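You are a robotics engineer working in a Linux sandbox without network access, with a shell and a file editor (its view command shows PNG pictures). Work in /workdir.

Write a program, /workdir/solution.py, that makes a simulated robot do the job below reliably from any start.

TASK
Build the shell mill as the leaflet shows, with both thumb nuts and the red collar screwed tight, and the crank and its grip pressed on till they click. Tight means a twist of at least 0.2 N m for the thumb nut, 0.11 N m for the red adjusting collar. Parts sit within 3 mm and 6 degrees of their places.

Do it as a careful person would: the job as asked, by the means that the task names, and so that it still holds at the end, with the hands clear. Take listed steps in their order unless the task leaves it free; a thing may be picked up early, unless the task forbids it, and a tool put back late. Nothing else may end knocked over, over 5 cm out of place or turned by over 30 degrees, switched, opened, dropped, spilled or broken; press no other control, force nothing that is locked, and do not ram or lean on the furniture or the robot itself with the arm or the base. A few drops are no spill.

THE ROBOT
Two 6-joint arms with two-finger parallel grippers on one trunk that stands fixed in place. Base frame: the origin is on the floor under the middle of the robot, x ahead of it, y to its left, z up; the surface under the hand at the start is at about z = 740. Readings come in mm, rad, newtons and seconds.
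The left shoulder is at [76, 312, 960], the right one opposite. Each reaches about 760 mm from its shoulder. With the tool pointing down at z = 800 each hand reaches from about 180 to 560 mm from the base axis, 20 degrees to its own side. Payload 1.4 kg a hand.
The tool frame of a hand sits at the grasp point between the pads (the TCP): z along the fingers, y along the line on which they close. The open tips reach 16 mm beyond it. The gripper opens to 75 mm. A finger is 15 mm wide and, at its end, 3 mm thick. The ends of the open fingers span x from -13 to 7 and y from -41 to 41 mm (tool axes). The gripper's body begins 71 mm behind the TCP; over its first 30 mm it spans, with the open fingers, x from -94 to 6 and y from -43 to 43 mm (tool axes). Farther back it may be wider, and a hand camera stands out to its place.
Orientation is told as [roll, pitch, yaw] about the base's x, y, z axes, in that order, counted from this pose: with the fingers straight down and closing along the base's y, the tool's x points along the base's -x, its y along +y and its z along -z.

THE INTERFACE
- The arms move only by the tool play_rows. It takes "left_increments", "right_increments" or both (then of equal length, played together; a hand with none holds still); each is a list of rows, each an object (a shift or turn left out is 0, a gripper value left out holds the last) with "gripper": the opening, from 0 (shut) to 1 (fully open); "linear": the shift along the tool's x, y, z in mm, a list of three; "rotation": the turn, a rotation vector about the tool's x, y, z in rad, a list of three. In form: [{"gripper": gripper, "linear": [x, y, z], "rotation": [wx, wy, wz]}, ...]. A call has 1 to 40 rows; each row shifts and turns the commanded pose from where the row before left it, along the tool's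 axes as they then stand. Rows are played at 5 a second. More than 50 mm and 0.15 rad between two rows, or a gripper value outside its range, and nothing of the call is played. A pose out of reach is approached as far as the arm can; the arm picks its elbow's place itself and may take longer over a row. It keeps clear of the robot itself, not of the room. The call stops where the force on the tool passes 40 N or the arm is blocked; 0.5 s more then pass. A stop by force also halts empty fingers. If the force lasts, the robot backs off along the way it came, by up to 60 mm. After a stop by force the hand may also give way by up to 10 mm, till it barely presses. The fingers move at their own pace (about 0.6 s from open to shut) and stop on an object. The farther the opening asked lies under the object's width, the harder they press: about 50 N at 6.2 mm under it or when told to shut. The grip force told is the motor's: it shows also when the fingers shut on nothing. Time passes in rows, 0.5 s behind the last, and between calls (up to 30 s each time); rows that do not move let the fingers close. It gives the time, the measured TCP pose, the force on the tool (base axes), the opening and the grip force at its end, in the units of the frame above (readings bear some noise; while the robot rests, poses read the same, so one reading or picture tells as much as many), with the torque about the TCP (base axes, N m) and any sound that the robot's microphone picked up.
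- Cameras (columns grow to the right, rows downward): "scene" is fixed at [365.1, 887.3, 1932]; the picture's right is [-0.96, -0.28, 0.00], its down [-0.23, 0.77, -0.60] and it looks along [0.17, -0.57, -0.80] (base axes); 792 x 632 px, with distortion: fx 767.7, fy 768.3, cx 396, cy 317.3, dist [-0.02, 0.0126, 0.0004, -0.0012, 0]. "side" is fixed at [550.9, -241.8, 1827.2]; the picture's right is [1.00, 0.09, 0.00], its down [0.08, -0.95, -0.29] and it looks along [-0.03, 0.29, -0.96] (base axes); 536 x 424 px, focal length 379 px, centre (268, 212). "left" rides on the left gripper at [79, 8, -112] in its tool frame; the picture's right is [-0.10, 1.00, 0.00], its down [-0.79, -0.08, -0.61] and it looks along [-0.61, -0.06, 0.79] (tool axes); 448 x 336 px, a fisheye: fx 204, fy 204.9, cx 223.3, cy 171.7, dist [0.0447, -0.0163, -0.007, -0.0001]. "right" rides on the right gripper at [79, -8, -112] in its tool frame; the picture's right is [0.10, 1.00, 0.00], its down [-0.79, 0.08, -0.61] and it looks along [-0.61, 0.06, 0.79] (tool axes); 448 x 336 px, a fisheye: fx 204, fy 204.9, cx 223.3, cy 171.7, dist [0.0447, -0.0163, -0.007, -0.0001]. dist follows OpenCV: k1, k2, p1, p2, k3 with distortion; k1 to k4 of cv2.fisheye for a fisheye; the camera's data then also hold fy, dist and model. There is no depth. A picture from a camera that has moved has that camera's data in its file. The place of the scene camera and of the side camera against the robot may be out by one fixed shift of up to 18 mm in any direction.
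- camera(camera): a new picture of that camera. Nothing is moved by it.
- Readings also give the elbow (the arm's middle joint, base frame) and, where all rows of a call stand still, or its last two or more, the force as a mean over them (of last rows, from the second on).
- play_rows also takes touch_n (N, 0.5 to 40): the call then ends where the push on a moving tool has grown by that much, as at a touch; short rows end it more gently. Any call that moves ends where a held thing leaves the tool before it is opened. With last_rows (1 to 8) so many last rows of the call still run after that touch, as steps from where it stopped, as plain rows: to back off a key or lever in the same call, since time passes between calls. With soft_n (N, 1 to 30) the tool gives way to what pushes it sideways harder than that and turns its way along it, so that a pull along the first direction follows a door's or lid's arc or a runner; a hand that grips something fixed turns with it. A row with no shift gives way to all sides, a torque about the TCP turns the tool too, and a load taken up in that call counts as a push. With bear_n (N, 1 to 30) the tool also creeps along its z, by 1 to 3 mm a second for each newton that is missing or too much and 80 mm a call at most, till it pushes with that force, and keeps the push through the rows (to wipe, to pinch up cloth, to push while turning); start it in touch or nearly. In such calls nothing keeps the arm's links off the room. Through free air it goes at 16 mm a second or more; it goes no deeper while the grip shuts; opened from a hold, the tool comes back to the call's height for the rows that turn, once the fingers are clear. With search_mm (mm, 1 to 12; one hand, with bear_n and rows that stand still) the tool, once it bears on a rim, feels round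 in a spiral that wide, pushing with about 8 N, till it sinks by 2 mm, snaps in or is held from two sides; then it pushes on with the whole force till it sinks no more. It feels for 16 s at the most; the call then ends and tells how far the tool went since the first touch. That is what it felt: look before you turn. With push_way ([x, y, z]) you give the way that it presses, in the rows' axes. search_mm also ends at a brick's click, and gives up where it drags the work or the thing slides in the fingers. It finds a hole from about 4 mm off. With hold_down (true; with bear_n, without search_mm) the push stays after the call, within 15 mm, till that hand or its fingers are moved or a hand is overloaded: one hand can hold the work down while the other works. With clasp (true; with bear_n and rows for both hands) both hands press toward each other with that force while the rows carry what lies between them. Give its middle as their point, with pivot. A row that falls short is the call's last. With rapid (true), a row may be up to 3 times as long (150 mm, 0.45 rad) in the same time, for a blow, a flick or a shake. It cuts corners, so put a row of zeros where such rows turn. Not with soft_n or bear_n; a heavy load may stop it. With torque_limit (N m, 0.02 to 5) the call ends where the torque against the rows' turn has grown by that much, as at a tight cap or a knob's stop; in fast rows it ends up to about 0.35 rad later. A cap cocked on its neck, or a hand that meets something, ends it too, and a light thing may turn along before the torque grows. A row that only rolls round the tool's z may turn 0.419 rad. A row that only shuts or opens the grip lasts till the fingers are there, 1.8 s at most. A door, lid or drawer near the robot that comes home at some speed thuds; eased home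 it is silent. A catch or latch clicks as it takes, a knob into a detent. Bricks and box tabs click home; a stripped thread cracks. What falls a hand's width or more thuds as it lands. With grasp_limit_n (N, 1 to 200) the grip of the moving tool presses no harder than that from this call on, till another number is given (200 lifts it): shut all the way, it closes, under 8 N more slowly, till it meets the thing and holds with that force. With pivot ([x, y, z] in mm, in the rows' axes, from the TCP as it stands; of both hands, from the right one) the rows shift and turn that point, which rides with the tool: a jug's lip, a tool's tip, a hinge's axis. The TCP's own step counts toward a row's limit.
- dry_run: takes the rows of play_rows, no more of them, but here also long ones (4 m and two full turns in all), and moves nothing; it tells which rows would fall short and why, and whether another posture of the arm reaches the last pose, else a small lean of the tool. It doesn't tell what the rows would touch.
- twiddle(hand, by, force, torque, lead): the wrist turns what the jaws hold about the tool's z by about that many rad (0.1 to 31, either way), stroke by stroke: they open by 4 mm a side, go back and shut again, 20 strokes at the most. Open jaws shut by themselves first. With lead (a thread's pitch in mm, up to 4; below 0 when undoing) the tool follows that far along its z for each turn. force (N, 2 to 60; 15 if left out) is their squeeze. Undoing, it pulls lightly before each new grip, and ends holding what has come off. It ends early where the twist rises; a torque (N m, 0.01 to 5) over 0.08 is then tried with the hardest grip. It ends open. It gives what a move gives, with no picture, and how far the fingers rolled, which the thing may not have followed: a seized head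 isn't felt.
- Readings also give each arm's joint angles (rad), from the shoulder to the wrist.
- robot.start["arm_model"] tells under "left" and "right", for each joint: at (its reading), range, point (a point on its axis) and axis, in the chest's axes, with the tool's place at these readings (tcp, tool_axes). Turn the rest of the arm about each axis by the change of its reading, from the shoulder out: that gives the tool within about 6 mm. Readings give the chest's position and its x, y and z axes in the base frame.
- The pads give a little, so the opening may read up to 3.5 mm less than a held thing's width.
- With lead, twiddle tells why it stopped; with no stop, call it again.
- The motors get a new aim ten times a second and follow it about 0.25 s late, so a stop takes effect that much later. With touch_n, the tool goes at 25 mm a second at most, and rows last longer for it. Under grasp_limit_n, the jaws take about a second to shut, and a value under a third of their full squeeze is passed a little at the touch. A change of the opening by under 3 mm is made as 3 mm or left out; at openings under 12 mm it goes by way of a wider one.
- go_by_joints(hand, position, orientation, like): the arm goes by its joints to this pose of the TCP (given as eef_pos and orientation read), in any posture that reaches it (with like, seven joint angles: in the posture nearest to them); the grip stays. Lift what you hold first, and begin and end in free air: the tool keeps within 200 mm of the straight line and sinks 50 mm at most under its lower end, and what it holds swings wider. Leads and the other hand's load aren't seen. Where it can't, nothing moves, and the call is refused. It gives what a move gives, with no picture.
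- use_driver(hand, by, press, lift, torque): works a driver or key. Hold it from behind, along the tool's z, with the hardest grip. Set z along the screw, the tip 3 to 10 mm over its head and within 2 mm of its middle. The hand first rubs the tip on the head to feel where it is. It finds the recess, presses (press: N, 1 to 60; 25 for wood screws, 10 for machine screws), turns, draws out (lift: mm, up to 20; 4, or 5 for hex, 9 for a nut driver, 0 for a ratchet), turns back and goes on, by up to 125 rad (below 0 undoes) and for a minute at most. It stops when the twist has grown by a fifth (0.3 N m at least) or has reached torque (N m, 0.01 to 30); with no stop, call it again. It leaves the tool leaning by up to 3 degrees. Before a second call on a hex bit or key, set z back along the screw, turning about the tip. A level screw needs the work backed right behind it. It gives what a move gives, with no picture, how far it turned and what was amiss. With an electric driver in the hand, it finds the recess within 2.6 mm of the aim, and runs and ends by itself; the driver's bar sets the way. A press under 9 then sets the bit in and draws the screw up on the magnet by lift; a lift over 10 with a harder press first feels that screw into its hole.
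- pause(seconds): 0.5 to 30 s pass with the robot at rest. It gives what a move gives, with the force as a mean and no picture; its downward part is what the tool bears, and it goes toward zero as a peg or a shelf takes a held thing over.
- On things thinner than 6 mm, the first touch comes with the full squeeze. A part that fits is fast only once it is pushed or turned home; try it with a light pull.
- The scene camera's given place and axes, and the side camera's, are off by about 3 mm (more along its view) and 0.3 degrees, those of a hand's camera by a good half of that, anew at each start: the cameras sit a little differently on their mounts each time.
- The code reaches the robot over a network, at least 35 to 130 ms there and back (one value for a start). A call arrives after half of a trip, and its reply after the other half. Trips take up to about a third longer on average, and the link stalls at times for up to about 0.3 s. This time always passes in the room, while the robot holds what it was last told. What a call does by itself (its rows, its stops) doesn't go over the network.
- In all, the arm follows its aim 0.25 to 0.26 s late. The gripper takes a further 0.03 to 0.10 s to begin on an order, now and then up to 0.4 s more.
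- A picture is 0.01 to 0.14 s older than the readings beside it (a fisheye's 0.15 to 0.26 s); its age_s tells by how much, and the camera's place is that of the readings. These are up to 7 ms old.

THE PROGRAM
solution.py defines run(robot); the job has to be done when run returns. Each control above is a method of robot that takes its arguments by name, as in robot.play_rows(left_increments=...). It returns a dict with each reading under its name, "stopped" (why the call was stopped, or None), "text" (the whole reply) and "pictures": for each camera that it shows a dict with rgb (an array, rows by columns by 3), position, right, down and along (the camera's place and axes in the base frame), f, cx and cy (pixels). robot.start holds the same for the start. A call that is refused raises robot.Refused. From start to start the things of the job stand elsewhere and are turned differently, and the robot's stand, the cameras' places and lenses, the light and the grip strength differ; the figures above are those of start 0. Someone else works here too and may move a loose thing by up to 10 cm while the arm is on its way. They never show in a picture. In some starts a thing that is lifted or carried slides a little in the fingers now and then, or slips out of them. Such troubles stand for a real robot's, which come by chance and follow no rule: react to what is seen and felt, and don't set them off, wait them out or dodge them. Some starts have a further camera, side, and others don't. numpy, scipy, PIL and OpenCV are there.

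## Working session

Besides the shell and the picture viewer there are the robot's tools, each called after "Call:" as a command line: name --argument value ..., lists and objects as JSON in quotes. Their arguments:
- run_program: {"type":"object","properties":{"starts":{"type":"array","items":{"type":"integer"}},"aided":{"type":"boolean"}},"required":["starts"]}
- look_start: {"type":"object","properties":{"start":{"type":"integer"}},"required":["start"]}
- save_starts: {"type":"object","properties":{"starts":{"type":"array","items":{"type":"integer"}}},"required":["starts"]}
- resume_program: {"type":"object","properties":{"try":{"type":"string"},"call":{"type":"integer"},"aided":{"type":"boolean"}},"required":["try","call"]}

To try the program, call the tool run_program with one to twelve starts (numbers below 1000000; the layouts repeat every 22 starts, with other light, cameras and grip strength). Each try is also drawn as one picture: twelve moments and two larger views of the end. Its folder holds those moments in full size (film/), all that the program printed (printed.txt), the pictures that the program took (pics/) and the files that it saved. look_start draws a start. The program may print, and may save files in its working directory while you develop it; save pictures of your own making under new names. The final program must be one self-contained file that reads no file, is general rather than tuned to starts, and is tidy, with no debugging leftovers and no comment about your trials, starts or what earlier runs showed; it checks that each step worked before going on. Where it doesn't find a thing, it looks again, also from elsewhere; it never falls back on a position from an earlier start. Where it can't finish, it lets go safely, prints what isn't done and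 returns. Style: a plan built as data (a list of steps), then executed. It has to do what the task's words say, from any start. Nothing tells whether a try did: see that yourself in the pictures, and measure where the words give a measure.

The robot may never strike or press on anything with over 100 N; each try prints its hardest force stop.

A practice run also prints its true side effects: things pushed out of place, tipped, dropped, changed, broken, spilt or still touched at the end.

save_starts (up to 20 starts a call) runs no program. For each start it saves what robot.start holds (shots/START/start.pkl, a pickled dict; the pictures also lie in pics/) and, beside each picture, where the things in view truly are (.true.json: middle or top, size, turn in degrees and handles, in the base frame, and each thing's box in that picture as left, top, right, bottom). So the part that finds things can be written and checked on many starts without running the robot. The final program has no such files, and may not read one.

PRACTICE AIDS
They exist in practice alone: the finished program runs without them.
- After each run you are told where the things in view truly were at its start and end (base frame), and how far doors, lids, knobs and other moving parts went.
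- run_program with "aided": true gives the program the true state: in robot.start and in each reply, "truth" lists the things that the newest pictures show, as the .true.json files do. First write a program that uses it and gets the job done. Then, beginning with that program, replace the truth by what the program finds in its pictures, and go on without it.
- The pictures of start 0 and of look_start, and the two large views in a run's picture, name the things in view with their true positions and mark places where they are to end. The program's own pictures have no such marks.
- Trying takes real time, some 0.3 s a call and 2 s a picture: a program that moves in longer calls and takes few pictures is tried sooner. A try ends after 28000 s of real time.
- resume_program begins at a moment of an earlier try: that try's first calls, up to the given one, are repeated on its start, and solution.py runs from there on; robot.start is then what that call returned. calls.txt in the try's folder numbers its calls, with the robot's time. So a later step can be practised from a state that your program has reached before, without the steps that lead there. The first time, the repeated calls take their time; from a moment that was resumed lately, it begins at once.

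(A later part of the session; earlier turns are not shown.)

Call:
run_program --starts '[1,2,3,4,7,8,10,11,12,16,18,21]' --aided true

```text
start 1: the program ran to its end; ended at 58 s after 43 calls; force stops 0; side effects: none; picture: runs/013_start1/film.png
truly, at the start (base frame, mm): meal drawer middle [500.0, -80.0, 771.0], turned -90.0 degrees; brass foot bush middle [260.0, 210.0, 750.0], turned 3.0 degrees; mill spindle middle [530.0, 245.0, 822.0], turned -90.0 degrees; orange sweeper middle [311.0, -51.0, 755.0], turned -160.0 degrees; cone burr middle [386.0, 299.0, 761.0], turned -59.0 degrees; feed worm middle [623.0, -152.0, 751.0], turned 105.0 degrees; burr housing middle [586.0, 401.0, 765.0], turned -85.0 degrees; ring burr middle [295.0, -114.0, 762.0], turned 98.0 degrees; green hopper middle [573.0, -299.0, 769.0], turned -102.0 degrees; finger guard middle [434.0, 420.0, 756.0], turned 177.0 degrees; mill bridge middle [299.0, 459.0, 759.0], turned -99.0 degrees; white top bush middle [628.0, 76.0, 751.0], turned 170.0 degrees; burr brush middle [490.0, 470.0, 794.0], turned -90.0 degrees; thumb nut middle [260.0, 62.0, 749.0], turned -157.0 degrees; thumb nut middle [359.0, 197.0, 756.0], turned 83.0 degrees; red adjusting collar middle [298.0, 329.0, 760.0], turned -67.0 degrees
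truly, at the end (base frame, mm): meal drawer middle [500.0, -80.0, 771.0], turned -90.0 degrees; brass foot bush middle [260.0, 210.0, 750.0], turned 3.0 degrees; mill spindle middle [530.0, 245.0, 822.0], turned -90.0 degrees; orange sweeper middle [311.0, -51.0, 755.0], turned -160.0 degrees; cone burr middle [386.0, 299.0, 761.0], turned -59.0 degrees; feed worm middle [623.0, -152.0, 751.0], turned 105.0 degrees; burr housing middle [586.0, 401.0, 765.0], turned -85.0 degrees; ring burr middle [295.0, -114.0, 762.0], turned 98.0 degrees; green hopper middle [573.0, -299.0, 769.0], turned -102.0 degrees; finger guard middle [434.0, 420.0, 756.0], turned 177.0 degrees; mill bridge middle [299.0, 459.0, 759.0], turned -99.0 degrees; white top bush middle [628.0, 76.0, 751.0], turned 170.0 degrees; burr brush middle [490.0, 470.0, 794.0], turned -90.0 degrees; thumb nut middle [260.0, 62.0, 749.0], turned -157.0 degrees; thumb nut middle [359.0, 197.0, 756.0], turned 83.0 degrees; red adjusting collar middle [298.0, 329.0, 760.0], turned -67.0 degrees

start 2: the program ran to its end; ended at 55 s after 43 calls; force stops 0; side effects: none; picture: runs/013_start2/film.png
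truly, at the start (base frame, mm): meal drawer middle [626.0, -214.0, 771.0], turned 1.0 degrees; brass foot bush middle [437.0, -92.0, 759.0], turned 62.0 degrees; mill spindle middle [580.0, 95.0, 822.0], turned -90.0 degrees; orange sweeper middle [326.0, -206.0, 755.0], turned -23.0 degrees; cone burr middle [370.0, 160.0, 761.0], turned 105.0 degrees; feed worm middle [375.0, -460.0, 761.0], turned -72.0 degrees; burr housing middle [424.0, 349.0, 765.0], turned -26.0 degrees; ring burr middle [471.0, -437.0, 762.0], turned -160.0 degrees; green hopper middle [656.0, -415.0, 766.0], turned -5.0 degrees; finger guard middle [625.0, 366.0, 756.0], turned 135.0 degrees; mill bridge middle [573.0, 164.0, 759.0], turned 22.0 degrees; white top bush middle [413.0, 2.0, 760.0], turned -150.0 degrees; burr brush middle [540.0, 320.0, 794.0], turned -90.0 degrees; thumb nut middle [677.0, -61.0, 747.0], turned 81.0 degrees; thumb nut middle [334.0, 9.0, 756.0], turned -54.0 degrees; red adjusting collar middle [341.0, 242.0, 760.0], turned -33.0 degrees
truly, at the end (base frame, mm): meal drawer middle [626.0, -214.0, 771.0], turned 1.0 degrees; brass foot bush middle [437.0, -92.0, 759.0], turned 62.0 degrees; mill spindle middle [580.0, 95.0, 822.0], turned -90.0 degrees; orange sweeper middle [326.0, -206.0, 755.0], turned -23.0 degrees; cone burr middle [370.0, 160.0, 761.0], turned 105.0 degrees; feed worm middle [375.0, -460.0, 761.0], turned -72.0 degrees; burr housing middle [424.0, 349.0, 765.0], turned -26.0 degrees; ring burr middle [471.0, -437.0, 762.0], turned -160.0 degrees; green hopper middle [656.0, -415.0, 766.0], turned -5.0 degrees; finger guard middle [625.0, 366.0, 756.0], turned 135.0 degrees; mill bridge middle [573.0, 164.0, 759.0], turned 22.0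 degrees; white top bush middle [413.0, 2.0, 760.0], turned -150.0 degrees; burr brush middle [540.0, 320.0, 794.0], turned -90.0 degrees; thumb nut middle [677.0, -61.0, 747.0], turned 81.0 degrees; thumb nut middle [334.0, 9.0, 756.0], turned -54.0 degrees; red adjusting collar middle [341.0, 242.0, 760.0], turned -33.0 degrees

start 3: the program ran to its end; ended at 57 s after 43 calls; force stops 0; side effects: none; picture: runs/013_start3/film.png
truly, at the start (base frame, mm): meal drawer middle [597.0, -183.0, 771.0], turned 144.0 degrees; brass foot bush middle [681.0, -45.0, 750.0], turned 58.0 degrees; mill spindle middle [580.0, 145.0, 822.0], turned -90.0 degrees; orange sweeper middle [333.0, -221.0, 755.0], turned 150.0 degrees; cone burr middle [371.0, 216.0, 761.0], turned -115.0 degrees; feed worm middle [472.0, -288.0, 761.0], turned 113.0 degrees; burr housing middle [578.0, 252.0, 765.0], turned 82.0 degrees; ring burr middle [375.0, -310.0, 762.0], turned 4.0 degrees; green hopper middle [590.0, -359.0, 769.0], turned 136.0 degrees; finger guard middle [332.0, 318.0, 756.0], turned -29.0 degrees; mill bridge middle [485.0, 262.0, 759.0], turned 92.0 degrees; white top bush middle [513.0, 160.0, 760.0], turned 6.0 degrees; burr brush middle [540.0, 370.0, 794.0], turned -90.0 degrees; thumb nut middle [394.0, -66.0, 756.0], turned -89.0 degrees; thumb nut middle [311.0, 4.0, 749.0], turned 18.0 degrees; red adjusting collar middle [467.0, 424.0, 760.0], turned 8.0 degrees
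truly, at the end (base frame, mm): meal drawer middle [597.0, -183.0, 771.0], turned 144.0 degrees; brass foot bush middle [681.0, -45.0, 750.0], turned 58.0 degrees; mill spindle middle [580.0, 145.0, 822.0], turned -90.0 degrees; orange sweeper middle [333.0, -221.0, 755.0], turned 150.0 degrees; cone burr middle [371.0, 216.0, 761.0], turned -115.0 degrees; feed worm middle [472.0, -288.0, 761.0], turned 113.0 degrees; burr housing middle [578.0, 252.0, 765.0], turned 82.0 degrees; ring burr middle [375.0, -310.0, 762.0], turned 4.0 degrees; green hopper middle [590.0, -359.0, 769.0], turned 136.0 degrees; finger guard middle [332.0, 318.0, 756.0], turned -29.0 degrees; mill bridge middle [485.0, 262.0, 759.0], turned 92.0 degrees; white top bush middle [513.0, 160.0, 760.0], turned 6.0 degrees; burr brush middle [540.0, 370.0, 794.0], turned -90.0 degrees; thumb nut middle [394.0, -66.0, 756.0], turned -89.0 degrees; thumb nut middle [311.0, 4.0, 749.0], turned 18.0 degrees; red adjusting collar middle [467.0, 424.0, 760.0], turned 8.0 degrees

start 4: the program ran to its end; ended at 60 s after 43 calls; force stops 0; side effects: none; picture: runs/013_start4/film.png
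truly, at the start (base frame, mm): meal drawer middle [631.0, -153.0, 771.0], turned -71.0 degrees; brass foot bush middle [441.0, -13.0, 759.0], turned 178.0 degrees; mill spindle middle [580.0, 195.0, 822.0], turned -90.0 degrees; orange sweeper middle [324.0, -262.0, 755.0], turned -148.0 degrees; cone burr middle [401.0, 500.0, 758.0], turned 153.0 degrees; feed worm middle [506.0, -242.0, 761.0], turned 81.0 degrees; burr housing middle [590.0, 310.0, 765.0], turned -90.0 degrees; ring burr middle [406.0, -181.0, 762.0], turned -178.0 degrees; green hopper middle [656.0, -318.0, 766.0], turned 37.0 degrees; finger guard middle [432.0, 284.0, 756.0], turned 132.0 degrees; mill bridge middle [505.0, 310.0, 759.0], turned -90.0 degrees; white top bush middle [628.0, 208.0, 760.0], turned 59.0 degrees; burr brush middle [540.0, 420.0, 794.0], turned -90.0 degrees; thumb nut middle [323.0, -28.0, 756.0], turned 172.0 degrees; thumb nut middle [341.0, 35.0, 756.0], turned -35.0 degrees; red adjusting collar middle [340.0, 306.0, 760.0], turned -102.0 degrees
truly, at the end (base frame, mm): meal drawer middle [631.0, -153.0, 771.0], turned -71.0 degrees; brass foot bush middle [441.0, -13.0, 759.0], turned 178.0 degrees; mill spindle middle [580.0, 195.0, 822.0], turned -90.0 degrees; orange sweeper middle [324.0, -262.0, 755.0], turned -148.0 degrees; cone burr middle [401.0, 500.0, 758.0], turned 153.0 degrees; feed worm middle [506.0, -242.0, 761.0], turned 81.0 degrees; burr housing middle [590.0, 310.0, 765.0], turned -90.0 degrees; ring burr middle [406.0, -181.0, 762.0], turned -178.0 degrees; green hopper middle [656.0, -318.0, 766.0], turned 37.0 degrees; finger guard middle [432.0, 284.0, 756.0], turned 132.0 degrees; mill bridge middle [505.0, 310.0, 759.0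], turned -90.0 degrees; white top bush middle [628.0, 208.0, 760.0], turned 59.0 degrees; burr brush middle [540.0, 420.0, 794.0], turned -90.0 degrees; thumb nut middle [323.0, -28.0, 756.0], turned 172.0 degrees; thumb nut middle [341.0, 35.0, 756.0], turned -35.0 degrees; red adjusting collar middle [340.0, 306.0, 760.0], turned -102.0 degrees

start 7: the program crashed; ended at 8 s after 5 calls; force stops 0; side effects: none; picture: runs/013_start7/film.png
truly, at the start (base frame, mm): meal drawer middle [550.0, -280.0, 771.0], turned -90.0 degrees; brass foot bush middle [418.0, -148.0, 759.0], turned 170.0 degrees; mill spindle middle [580.0, 45.0, 822.0], turned -90.0 degrees; orange sweeper middle [348.0, -335.0, 755.0], turned -149.0 degrees; cone burr middle [463.0, 205.0, 761.0], turned -40.0 degrees; feed worm middle [290.0, -226.0, 751.0], turned 78.0 degrees; burr housing middle [416.0, 359.0, 762.0], turned -3.0 degrees; ring burr middle [353.0, -504.0, 762.0], turned 164.0 degrees; green hopper middle [589.0, -459.0, 769.0], turned 122.0 degrees; finger guard middle [337.0, 210.0, 756.0], turned 25.0 degrees; mill bridge middle [561.0, 144.0, 759.0], turned 175.0 degrees; white top bush middle [587.0, 95.0, 760.0], turned -175.0 degrees; burr brush middle [540.0, 270.0, 794.0], turned -90.0 degrees; thumb nut middle [342.0, 39.0, 756.0], turned 4.0 degrees; thumb nut middle [328.0, -53.0, 756.0], turned -120.0 degrees; red adjusting collar middle [617.0, 224.0, 760.0], turned 95.0 degrees
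truly, at the end (base frame, mm): meal drawer middle [550.0, -280.0, 771.0], turned -90.0 degrees; brass foot bush middle [418.0, -148.0, 759.0], turned 170.0 degrees; mill spindle middle [580.0, 45.0, 822.0], turned -90.0 degrees; orange sweeper middle [348.0, -335.0, 755.0], turned -149.0 degrees; cone burr middle [463.0, 205.0, 761.0], turned -40.0 degrees; feed worm middle [290.0, -226.0, 751.0], turned 78.0 degrees; burr housing middle [416.0, 359.0, 762.0], turned -3.0 degrees; ring burr middle [353.0, -504.0, 762.0], turned 164.0 degrees; green hopper middle [589.0, -459.0, 769.0], turned 122.0 degrees; finger guard middle [337.0, 210.0, 756.0], turned 25.0 degrees; mill bridge middle [561.0, 144.0, 759.0], turned 175.0 degrees; white top bush middle [587.0, 95.0, 760.0], turned -175.0 degrees; burr brush middle [540.0, 270.0, 794.0], turned -90.0 degrees; thumb nut middle [342.0, 39.0, 756.0], turned 4.0 degrees; thumb nut middle [328.0, -53.0, 756.0], turned -120.0 degrees; red adjusting collar middle [617.0, 224.0, 760.0], turned 95.0 degrees
Traceback (most recent call last):
  File "solution.py", line 1228, in run
    travel(w,arm,arm.joints_at(pose(attitude(hd,p*DEGREE),m+[-back*math.cos(hd),-back*math.sin(hd),z])));look(h,'mill')
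    ~~~~~~^^^^^^^^^^^^^^^^^^^^^^^^^^^^^^^^^^^^^^^^^^^^^^^^^^^^^^^^^^^^^^^^^^^^^^^^^^^^^^^^^^^^^^^^^^^^^^
  File "solution.py", line 1202, in travel
    p=Space(w,arm).path(goal,40.)
  File "solution.py", line 1160, in path
    ends = self.room(np.array([start, goal]), gap)
  File "solution.py", line 1130, in room
    rooms = [self.link_room(joints), self.floor_room(tools, gaps),
             ~~~~~~~~~~~~~~^^^^^^^^
  File "solution.py", line 1092, in link_room
    room = (np.minimum(self.tree.query(balls, distance_upper_bound=80)[0], self.open_air(balls) + 3) - LINK_RADII - 5).min(1)
                       ~~~~~~~~~~~~~~~^^^^^^^^^^^^^^^^^^^^^^^^^^^^^^^^
  File "scipy/spatial/_ckdtree.pyx", line 794, in scipy.spatial._ckdtree.cKDTree.query
ValueError: 'x' must be finite, check for nan or inf values

start 8: the program ran to its end; ended at 59 s after 43 calls; force stops 0; side effects: none; picture: runs/013_start8/film.png
truly, at the start (base frame, mm): meal drawer middle [513.0, -130.0, 771.0], turned 106.0 degrees; brass foot bush middle [520.0, 239.0, 759.0], turned -8.0 degrees; mill spindle middle [530.0, 195.0, 822.0], turned -90.0 degrees; orange sweeper middle [322.0, -347.0, 755.0], turned -100.0 degrees; cone burr middle [285.0, 246.0, 761.0], turned -130.0 degrees; feed worm middle [289.0, -287.0, 761.0], turned -154.0 degrees; burr housing middle [426.0, 463.0, 765.0], turned -88.0 degrees; ring burr middle [365.0, -260.0, 762.0], turned -90.0 degrees; green hopper middle [510.0, -312.0, 769.0], turned 20.0 degrees; finger guard middle [310.0, 330.0, 756.0], turned -127.0 degrees; mill bridge middle [455.0, 310.0, 759.0], turned -90.0 degrees; white top bush middle [603.0, -1.0, 751.0], turned 149.0 degrees; burr brush middle [490.0, 420.0, 794.0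], turned -90.0 degrees; thumb nut middle [600.0, 208.0, 749.0], turned -76.0 degrees; thumb nut middle [319.0, 2.0, 756.0], turned 72.0 degrees; red adjusting collar middle [539.0, 444.0, 760.0], turned -8.0 degrees
truly, at the end (base frame, mm): meal drawer middle [513.0, -130.0, 771.0], turned 106.0 degrees; brass foot bush middle [520.0, 239.0, 759.0], turned -8.0 degrees; mill spindle middle [530.0, 195.0, 822.0], turned -90.0 degrees; orange sweeper middle [322.0, -347.0, 755.0], turned -100.0 degrees; cone burr middle [285.0, 246.0, 761.0], turned -130.0 degrees; feed worm middle [289.0, -287.0, 761.0], turned -154.0 degrees; burr housing middle [426.0, 463.0, 765.0], turned -88.0 degrees; ring burr middle [365.0, -260.0, 762.0], turned -90.0 degrees; green hopper middle [510.0, -312.0, 769.0], turned 20.0 degrees; finger guard middle [310.0, 330.0, 756.0], turned -127.0 degrees; mill bridge middle [455.0, 310.0, 759.0], turned -90.0 degrees; white top bush middle [603.0, -1.0, 751.0], turned 149.0 degrees; burr brush middle [490.0, 420.0, 794.0], turned -90.0 degrees; thumb nut middle [600.0, 208.0, 749.0], turned -76.0 degrees; thumb nut middle [319.0, 2.0, 756.0], turned 72.0 degrees; red adjusting collar middle [539.0, 444.0, 760.0], turned -8.0 degrees

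start 10: the program ran to its end; ended at 59 s after 43 calls; force stops 0; side effects: none; picture: runs/013_start10/film.png
truly, at the start (base frame, mm): meal drawer middle [500.0, -130.0, 771.0], turned -90.0 degrees; brass foot bush middle [376.0, -12.0, 759.0], turned 48.0 degrees; mill spindle middle [530.0, 195.0, 822.0], turned -90.0 degrees; orange sweeper middle [589.0, -135.0, 755.0], turned -100.0 degrees; cone burr middle [522.0, 506.0, 757.0], turned 34.0 degrees; feed worm middle [545.0, -301.0, 761.0], turned -77.0 degrees; burr housing middle [540.0, 310.0, 765.0], turned -90.0 degrees; ring burr middle [309.0, -242.0, 762.0], turned -167.0 degrees; green hopper middle [442.0, -326.0, 769.0], turned -98.0 degrees; finger guard middle [298.0, 380.0, 756.0], turned -23.0 degrees; mill bridge middle [455.0, 310.0, 759.0], turned -90.0 degrees; white top bush middle [338.0, 244.0, 760.0], turned -34.0 degrees; burr brush middle [490.0, 420.0, 794.0], turned -90.0 degrees; thumb nut middle [632.0, 45.0, 747.0], turned 125.0 degrees; thumb nut middle [262.0, 19.0, 751.0], turned -107.0 degrees; red adjusting collar middle [381.0, 460.0, 760.0], turned 76.0 degrees
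truly, at the end (base frame, mm): meal drawer middle [500.0, -130.0, 771.0], turned -90.0 degrees; brass foot bush middle [376.0, -12.0, 759.0], turned 48.0 degrees; mill spindle middle [530.0, 195.0, 822.0], turned -90.0 degrees; orange sweeper middle [589.0, -135.0, 755.0], turned -100.0 degrees; cone burr middle [522.0, 506.0, 757.0], turned 34.0 degrees; feed worm middle [545.0, -301.0, 761.0], turned -77.0 degrees; burr housing middle [540.0, 310.0, 765.0], turned -90.0 degrees; ring burr middle [309.0, -242.0, 762.0], turned -167.0 degrees; green hopper middle [442.0, -326.0, 769.0], turned -98.0 degrees; finger guard middle [298.0, 380.0, 756.0], turned -23.0 degrees; mill bridge middle [455.0, 310.0, 759.0], turned -90.0 degrees; white top bush middle [338.0, 244.0, 760.0], turned -34.0 degrees; burr brush middle [490.0, 420.0, 794.0], turned -90.0 degrees; thumb nut middle [632.0, 45.0, 747.0], turned 125.0 degrees; thumb nut middle [262.0, 19.0, 751.0], turned -107.0 degrees; red adjusting collar middle [381.0, 460.0, 760.0], turned 76.0 degrees

start 11: the program ran to its end; ended at 57 s after 43 calls; force stops 0; side effects: none; picture: runs/013_start11/film.png
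truly, at the start (base frame, mm): meal drawer middle [536.0, -277.0, 771.0], turned -111.0 degrees; brass foot bush middle [601.0, 33.0, 750.0], turned -172.0 degrees; mill spindle middle [530.0, 45.0, 822.0], turned -90.0 degrees; orange sweeper middle [334.0, -212.0, 755.0], turned -5.0 degrees; cone burr middle [262.0, 99.0, 758.0], turned 77.0 degrees; feed worm middle [299.0, -284.0, 761.0], turned -139.0 degrees; burr housing middle [572.0, 320.0, 765.0], turned 77.0 degrees; ring burr middle [273.0, -412.0, 762.0], turned 61.0 degrees; green hopper middle [499.0, -405.0, 769.0], turned 176.0 degrees; finger guard middle [389.0, 140.0, 756.0], turned -67.0 degrees; mill bridge middle [548.0, 135.0, 759.0], turned -137.0 degrees; white top bush middle [444.0, 71.0, 760.0], turned -87.0 degrees; burr brush middle [490.0, 270.0, 794.0], turned -90.0 degrees; thumb nut middle [293.0, 44.0, 756.0], turned 89.0 degrees; thumb nut middle [262.0, -134.0, 751.0], turned -113.0 degrees; red adjusting collar middle [344.0, 315.0, 760.0], turned 40.0 degrees
truly, at the end (base frame, mm): meal drawer middle [536.0, -277.0, 771.0], turned -111.0 degrees; brass foot bush middle [601.0, 33.0, 750.0], turned -172.0 degrees; mill spindle middle [530.0, 45.0, 822.0], turned -90.0 degrees; orange sweeper middle [334.0, -212.0, 755.0], turned -5.0 degrees; cone burr middle [262.0, 99.0, 758.0], turned 77.0 degrees; feed worm middle [299.0, -284.0, 761.0], turned -139.0 degrees; burr housing middle [572.0, 320.0, 765.0], turned 77.0 degrees; ring burr middle [273.0, -412.0, 762.0], turned 61.0 degrees; green hopper middle [499.0, -405.0, 769.0], turned 176.0 degrees; finger guard middle [389.0, 140.0, 756.0], turned -67.0 degrees; mill bridge middle [548.0, 135.0, 759.0], turned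 -137.0 degrees; white top bush middle [444.0, 71.0, 760.0], turned -87.0 degrees; burr brush middle [490.0, 270.0, 794.0], turned -90.0 degrees; thumb nut middle [293.0, 44.0, 756.0], turned 89.0 degrees; thumb nut middle [262.0, -134.0, 751.0], turned -113.0 degrees; red adjusting collar middle [344.0, 315.0, 760.0], turned 40.0 degrees

start 12: the program ran to its end; ended at 60 s after 43 calls; force stops 0; side effects: none; picture: runs/013_start12/film.png
truly, at the start (base frame, mm): meal drawer middle [550.0, -180.0, 771.0], turned -90.0 degrees; brass foot bush middle [344.0, 84.0, 759.0], turned 153.0 degrees; mill spindle middle [580.0, 145.0, 822.0], turned -90.0 degrees; orange sweeper middle [657.0, -174.0, 749.0], turned -94.0 degrees; cone burr middle [454.0, 200.0, 761.0], turned 115.0 degrees; feed worm middle [508.0, -330.0, 761.0], turned 63.0 degrees; burr housing middle [590.0, 260.0, 765.0], turned -90.0 degrees; ring burr middle [349.0, -305.0, 762.0], turned -35.0 degrees; green hopper middle [628.0, -362.0, 769.0], turned -128.0 degrees; finger guard middle [363.0, 278.0, 756.0], turned -121.0 degrees; mill bridge middle [505.0, 260.0, 759.0], turned -90.0 degrees; white top bush middle [400.0, 89.0, 760.0], turned 176.0 degrees; burr brush middle [540.0, 370.0, 794.0], turned -90.0 degrees; thumb nut middle [375.0, 37.0, 756.0], turned 160.0 degrees; thumb nut middle [365.0, 190.0, 756.0], turned 65.0 degrees; red adjusting collar middle [422.0, 422.0, 760.0], turned -135.0 degrees
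truly, at the end (base frame, mm): meal drawer middle [550.0, -180.0, 771.0], turned -90.0 degrees; brass foot bush middle [344.0, 84.0, 759.0], turned 153.0 degrees; mill spindle middle [580.0, 145.0, 822.0], turned -90.0 degrees; orange sweeper middle [657.0, -174.0, 749.0], turned -94.0 degrees; cone burr middle [454.0, 200.0, 761.0], turned 115.0 degrees; feed worm middle [508.0, -330.0, 761.0], turned 63.0 degrees; burr housing middle [590.0, 260.0, 765.0], turned -90.0 degrees; ring burr middle [349.0, -305.0, 762.0], turned -35.0 degrees; green hopper middle [628.0, -362.0, 769.0], turned -128.0 degrees; finger guard middle [363.0, 278.0, 756.0], turned -121.0 degrees; mill bridge middle [505.0, 260.0, 759.0], turned -90.0 degrees; white top bush middle [400.0, 89.0, 760.0], turned 176.0 degrees; burr brush middle [540.0, 370.0, 794.0], turned -90.0 degrees; thumb nut middle [375.0, 37.0, 756.0], turned 160.0 degrees; thumb nut middle [365.0, 190.0, 756.0], turned 65.0 degrees; red adjusting collar middle [422.0, 422.0, 760.0], turned -135.0 degrees

start 16: the program ran to its end; ended at 58 s after 43 calls; force stops 0; side effects: none; picture: runs/013_start16/film.png
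truly, at the start (base frame, mm): meal drawer middle [575.0, -224.0, 771.0], turned -4.0 degrees; brass foot bush middle [567.0, 89.0, 759.0], turned 43.0 degrees; mill spindle middle [530.0, 95.0, 822.0], turned -90.0 degrees; orange sweeper middle [301.0, -322.0, 755.0], turned 94.0 degrees; cone burr middle [460.0, 197.0, 761.0], turned -138.0 degrees; feed worm middle [437.0, -346.0, 761.0], turned -136.0 degrees; burr housing middle [540.0, 210.0, 765.0], turned -90.0 degrees; ring burr middle [305.0, -425.0, 762.0], turned -174.0 degrees; green hopper middle [544.0, -407.0, 769.0], turned 135.0 degrees; finger guard middle [329.0, 234.0, 756.0], turned 10.0 degrees; mill bridge middle [429.0, 386.0, 759.0], turned -18.0 degrees; white top bush middle [467.0, 95.0, 760.0], turned 59.0 degrees; burr brush middle [490.0, 320.0, 794.0], turned -90.0 degrees; thumb nut middle [368.0, 23.0, 756.0], turned 54.0 degrees; thumb nut middle [256.0, 10.0, 753.0], turned -86.0 degrees; red adjusting collar middle [571.0, 323.0, 760.0], turned 41.0 degrees
truly, at the end (base frame, mm): meal drawer middle [575.0, -224.0, 771.0], turned -4.0 degrees; brass foot bush middle [567.0, 89.0, 759.0], turned 43.0 degrees; mill spindle middle [530.0, 95.0, 822.0], turned -90.0 degrees; orange sweeper middle [301.0, -322.0, 755.0], turned 94.0 degrees; cone burr middle [460.0, 197.0, 761.0], turned -138.0 degrees; feed worm middle [437.0, -346.0, 761.0], turned -136.0 degrees; burr housing middle [540.0, 210.0, 765.0], turned -90.0 degrees; ring burr middle [305.0, -425.0, 762.0], turned -174.0 degrees; green hopper middle [544.0, -407.0, 769.0], turned 135.0 degrees; finger guard middle [329.0, 234.0, 756.0], turned 10.0 degrees; mill bridge middle [429.0, 386.0, 759.0], turned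 -18.0 degrees; white top bush middle [467.0, 95.0, 760.0], turned 59.0 degrees; burr brush middle [490.0, 320.0, 794.0], turned -90.0 degrees; thumb nut middle [368.0, 23.0, 756.0], turned 54.0 degrees; thumb nut middle [256.0, 10.0, 753.0], turned -86.0 degrees; red adjusting collar middle [571.0, 323.0, 760.0], turned 41.0 degrees

start 18: the program ran to its end; ended at 57 s after 43 calls; force stops 0; side effects: none; picture: runs/013_start18/film.png
truly, at the start (base frame, mm): meal drawer middle [589.0, -192.0, 771.0], turned 94.0 degrees; brass foot bush middle [301.0, 152.0, 750.0], turned -97.0 degrees; mill spindle middle [580.0, 145.0, 822.0], turned -90.0 degrees; orange sweeper middle [359.0, -268.0, 755.0], turned 17.0 degrees; cone burr middle [451.0, 434.0, 761.0], turned -151.0 degrees; feed worm middle [306.0, -263.0, 752.0], turned 173.0 degrees; burr housing middle [615.0, 333.0, 765.0], turned 110.0 degrees; ring burr middle [364.0, -398.0, 762.0], turned 156.0 degrees; green hopper middle [528.0, -406.0, 769.0], turned -66.0 degrees; finger guard middle [338.0, 245.0, 756.0], turned -108.0 degrees; mill bridge middle [505.0, 260.0, 759.0], turned -90.0 degrees; white top bush middle [668.0, 3.0, 751.0], turned 67.0 degrees; burr brush middle [540.0, 370.0, 794.0], turned -90.0 degrees; thumb nut middle [357.0, -37.0, 756.0], turned 111.0 degrees; thumb nut middle [410.0, -17.0, 756.0], turned -41.0 degrees; red adjusting collar middle [604.0, 208.0, 760.0], turned -88.0 degrees
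truly, at the end (base frame, mm): meal drawer middle [589.0, -192.0, 771.0], turned 94.0 degrees; brass foot bush middle [301.0, 152.0, 750.0], turned -97.0 degrees; mill spindle middle [580.0, 145.0, 822.0], turned -90.0 degrees; orange sweeper middle [359.0, -268.0, 755.0], turned 17.0 degrees; cone burr middle [451.0, 434.0, 761.0], turned -151.0 degrees; feed worm middle [306.0, -263.0, 752.0], turned 173.0 degrees; burr housing middle [615.0, 333.0, 765.0], turned 110.0 degrees; ring burr middle [364.0, -398.0, 762.0], turned 156.0 degrees; green hopper middle [528.0, -406.0, 769.0], turned -66.0 degrees; finger guard middle [338.0, 245.0, 756.0], turned -108.0 degrees; mill bridge middle [505.0, 260.0, 759.0], turned -90.0 degrees; white top bush middle [668.0, 3.0, 751.0], turned 67.0 degrees; burr brush middle [540.0, 370.0, 794.0], turned -90.0 degrees; thumb nut middle [357.0, -37.0, 756.0], turned 111.0 degrees; thumb nut middle [410.0, -17.0, 756.0], turned -41.0 degrees; red adjusting collar middle [604.0, 208.0, 760.0], turned -88.0 degrees

start 21: the program ran to its end; ended at 55 s after 43 calls; force stops 0; side effects: none; picture: runs/013_start21/film.png
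truly, at the start (base frame, mm): meal drawer middle [616.0, -127.0, 771.0], turned 124.0 degrees; brass foot bush middle [655.0, 47.0, 750.0], turned -91.0 degrees; mill spindle middle [580.0, 195.0, 822.0], turned -90.0 degrees; orange sweeper middle [360.0, -115.0, 755.0], turned -40.0 degrees; cone burr middle [458.0, 248.0, 761.0], turned 92.0 degrees; feed worm middle [400.0, -318.0, 761.0], turned 156.0 degrees; burr housing middle [590.0, 310.0, 765.0], turned -90.0 degrees; ring burr middle [315.0, -262.0, 761.0], turned 51.0 degrees; green hopper middle [599.0, -338.0, 769.0], turned -142.0 degrees; finger guard middle [500.0, 358.0, 756.0], turned 103.0 degrees; mill bridge middle [466.0, 502.0, 757.0], turned 30.0 degrees; white top bush middle [423.0, -9.0, 760.0], turned 74.0 degrees; burr brush middle [540.0, 420.0, 794.0], turned -90.0 degrees; thumb nut middle [402.0, 141.0, 756.0], turned -84.0 degrees; thumb nut middle [326.0, 215.0, 756.0], turned 153.0 degrees; red adjusting collar middle [314.0, 297.0, 758.0], turned 87.0 degrees
truly, at the end (base frame, mm): meal drawer middle [616.0, -127.0, 771.0], turned 124.0 degrees; brass foot bush middle [655.0, 47.0, 750.0], turned -91.0 degrees; mill spindle middle [580.0, 195.0, 822.0], turned -90.0 degrees; orange sweeper middle [360.0, -115.0, 755.0], turned -40.0 degrees; cone burr middle [458.0, 248.0, 761.0], turned 92.0 degrees; feed worm middle [400.0, -318.0, 761.0], turned 156.0 degrees; burr housing middle [590.0, 310.0, 765.0], turned -90.0 degrees; ring burr middle [315.0, -262.0, 761.0], turned 51.0 degrees; green hopper middle [599.0, -338.0, 769.0], turned -142.0 degrees; finger guard middle [500.0, 358.0, 756.0], turned 103.0 degrees; mill bridge middle [466.0, 502.0, 757.0], turned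 30.0 degrees; white top bush middle [423.0, -9.0, 760.0], turned 74.0 degrees; burr brush middle [540.0, 420.0, 794.0], turned -90.0 degrees; thumb nut middle [402.0, 141.0, 756.0], turned -84.0 degrees; thumb nut middle [326.0, 215.0, 756.0], turned 153.0 degrees; red adjusting collar middle [314.0, 297.0, 758.0], turned 87.0 degrees
```

```bash
cd /workdir; tail -qn1 runs/013*/log.txt; grep -h "^no\|stopped" runs/013*/log.txt; grep -ho "'base': 0.[0-4][0-9]*" runs/013*/log.txt | sort | uniq -c; grep -h "105," runs/013_start[123]/log.txt
```

```text
real 65.16433715820312 cpu 3.507145538
real 61.06675148010254 cpu 3.824673459
real 61.922255516052246 cpu 3.340572739
real 66.75933647155762 cpu 3.83881142
real 63.18547987937927 cpu 3.997112588
real 64.03428173065186 cpu 3.645985609
real 60.189536809921265 cpu 3.10283307
real 64.36206078529358 cpu 3.367644651
real 63.39251947402954 cpu 3.57755834
real 59.973636865615845 cpu 3.591518568
l mill {'board': 0.53, 'base': 0.61, 'spindle': 0.64, 'finger': 0.47} [-18.8  -0.6  -1.4] [-11.  44. -31.]
real 59.79385757446289 cpu 3.662228729
      1 'base': 0.42
      1 'base': 0.43
      2 'base': 0.48
      1 'base': 0.49
l 105,20 [-116.  232.  223.] {'board': 0.56, 'base': 0.65, 'spindle': 0.67} [ 0.3 -1.1 -0.4] [-2.  4. -2.]
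r 105,-20 [-109. -230.  224.] {'board': 0.6, 'base': 0.68, 'spindle': 0.73, 'brush': 0.62} [-0.1 -0.1 -0.5] [-1. -0.  0.]
l 105,20 [-131.  218.  226.] {'board': 0.56, 'base': 0.62, 'spindle': 0.65} [-0.5  0.7 -1.3] [1. 1. 2.]
r 105,-20 [-160. -201.  220.] {'board': 0.56, 'base': 0.7, 'spindle': 0.56, 'brush': 0.69} [ 0.2 -0.2  0.2] [ 2. -1.  1.]
l 105,20 [-150.  217.  225.] {'board': 0.56, 'base': 0.6, 'spindle': 0.75} [ 0.9 -0.8 -0.8] [-1.  2.  3.]
r 105,-20 [-151. -208.  222.] {'board': 0.67, 'base': 0.61, 'spindle': 0.51, 'brush': 0.72} [-0.9 -0.2  0.4] [ 2.  0. -0.]
```

```bash
cd /workdir && ls && wc -l src/*.py && cat mk.sh
```

```text
dv.py
exp1.py
mk.sh
mont.py
old
pics
runs
shots
solution.py
src
start0
t1.py
t2.py
tr.py
v
   94 src/arm.py
  205 src/belief.py
  109 src/cam.py
  162 src/geo.py
   14 src/head.py
  120 src/kin.py
  112 src/parts.py
  163 src/plan.py
  216 src/sight.py
 1195 total
#!/bin/sh
# mk.sh [dev file]: build solution.py
cd /workdir; : > solution.py
for m in head kin geo parts cam belief arm sight find plan job; do [ -f src/$m.py ] && cat src/$m.py >> solution.py; done
for f in "$@"; do cat $f >> solution.py; done
python3 -c "compile(open('solution.py').read(),'s','exec')"
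```

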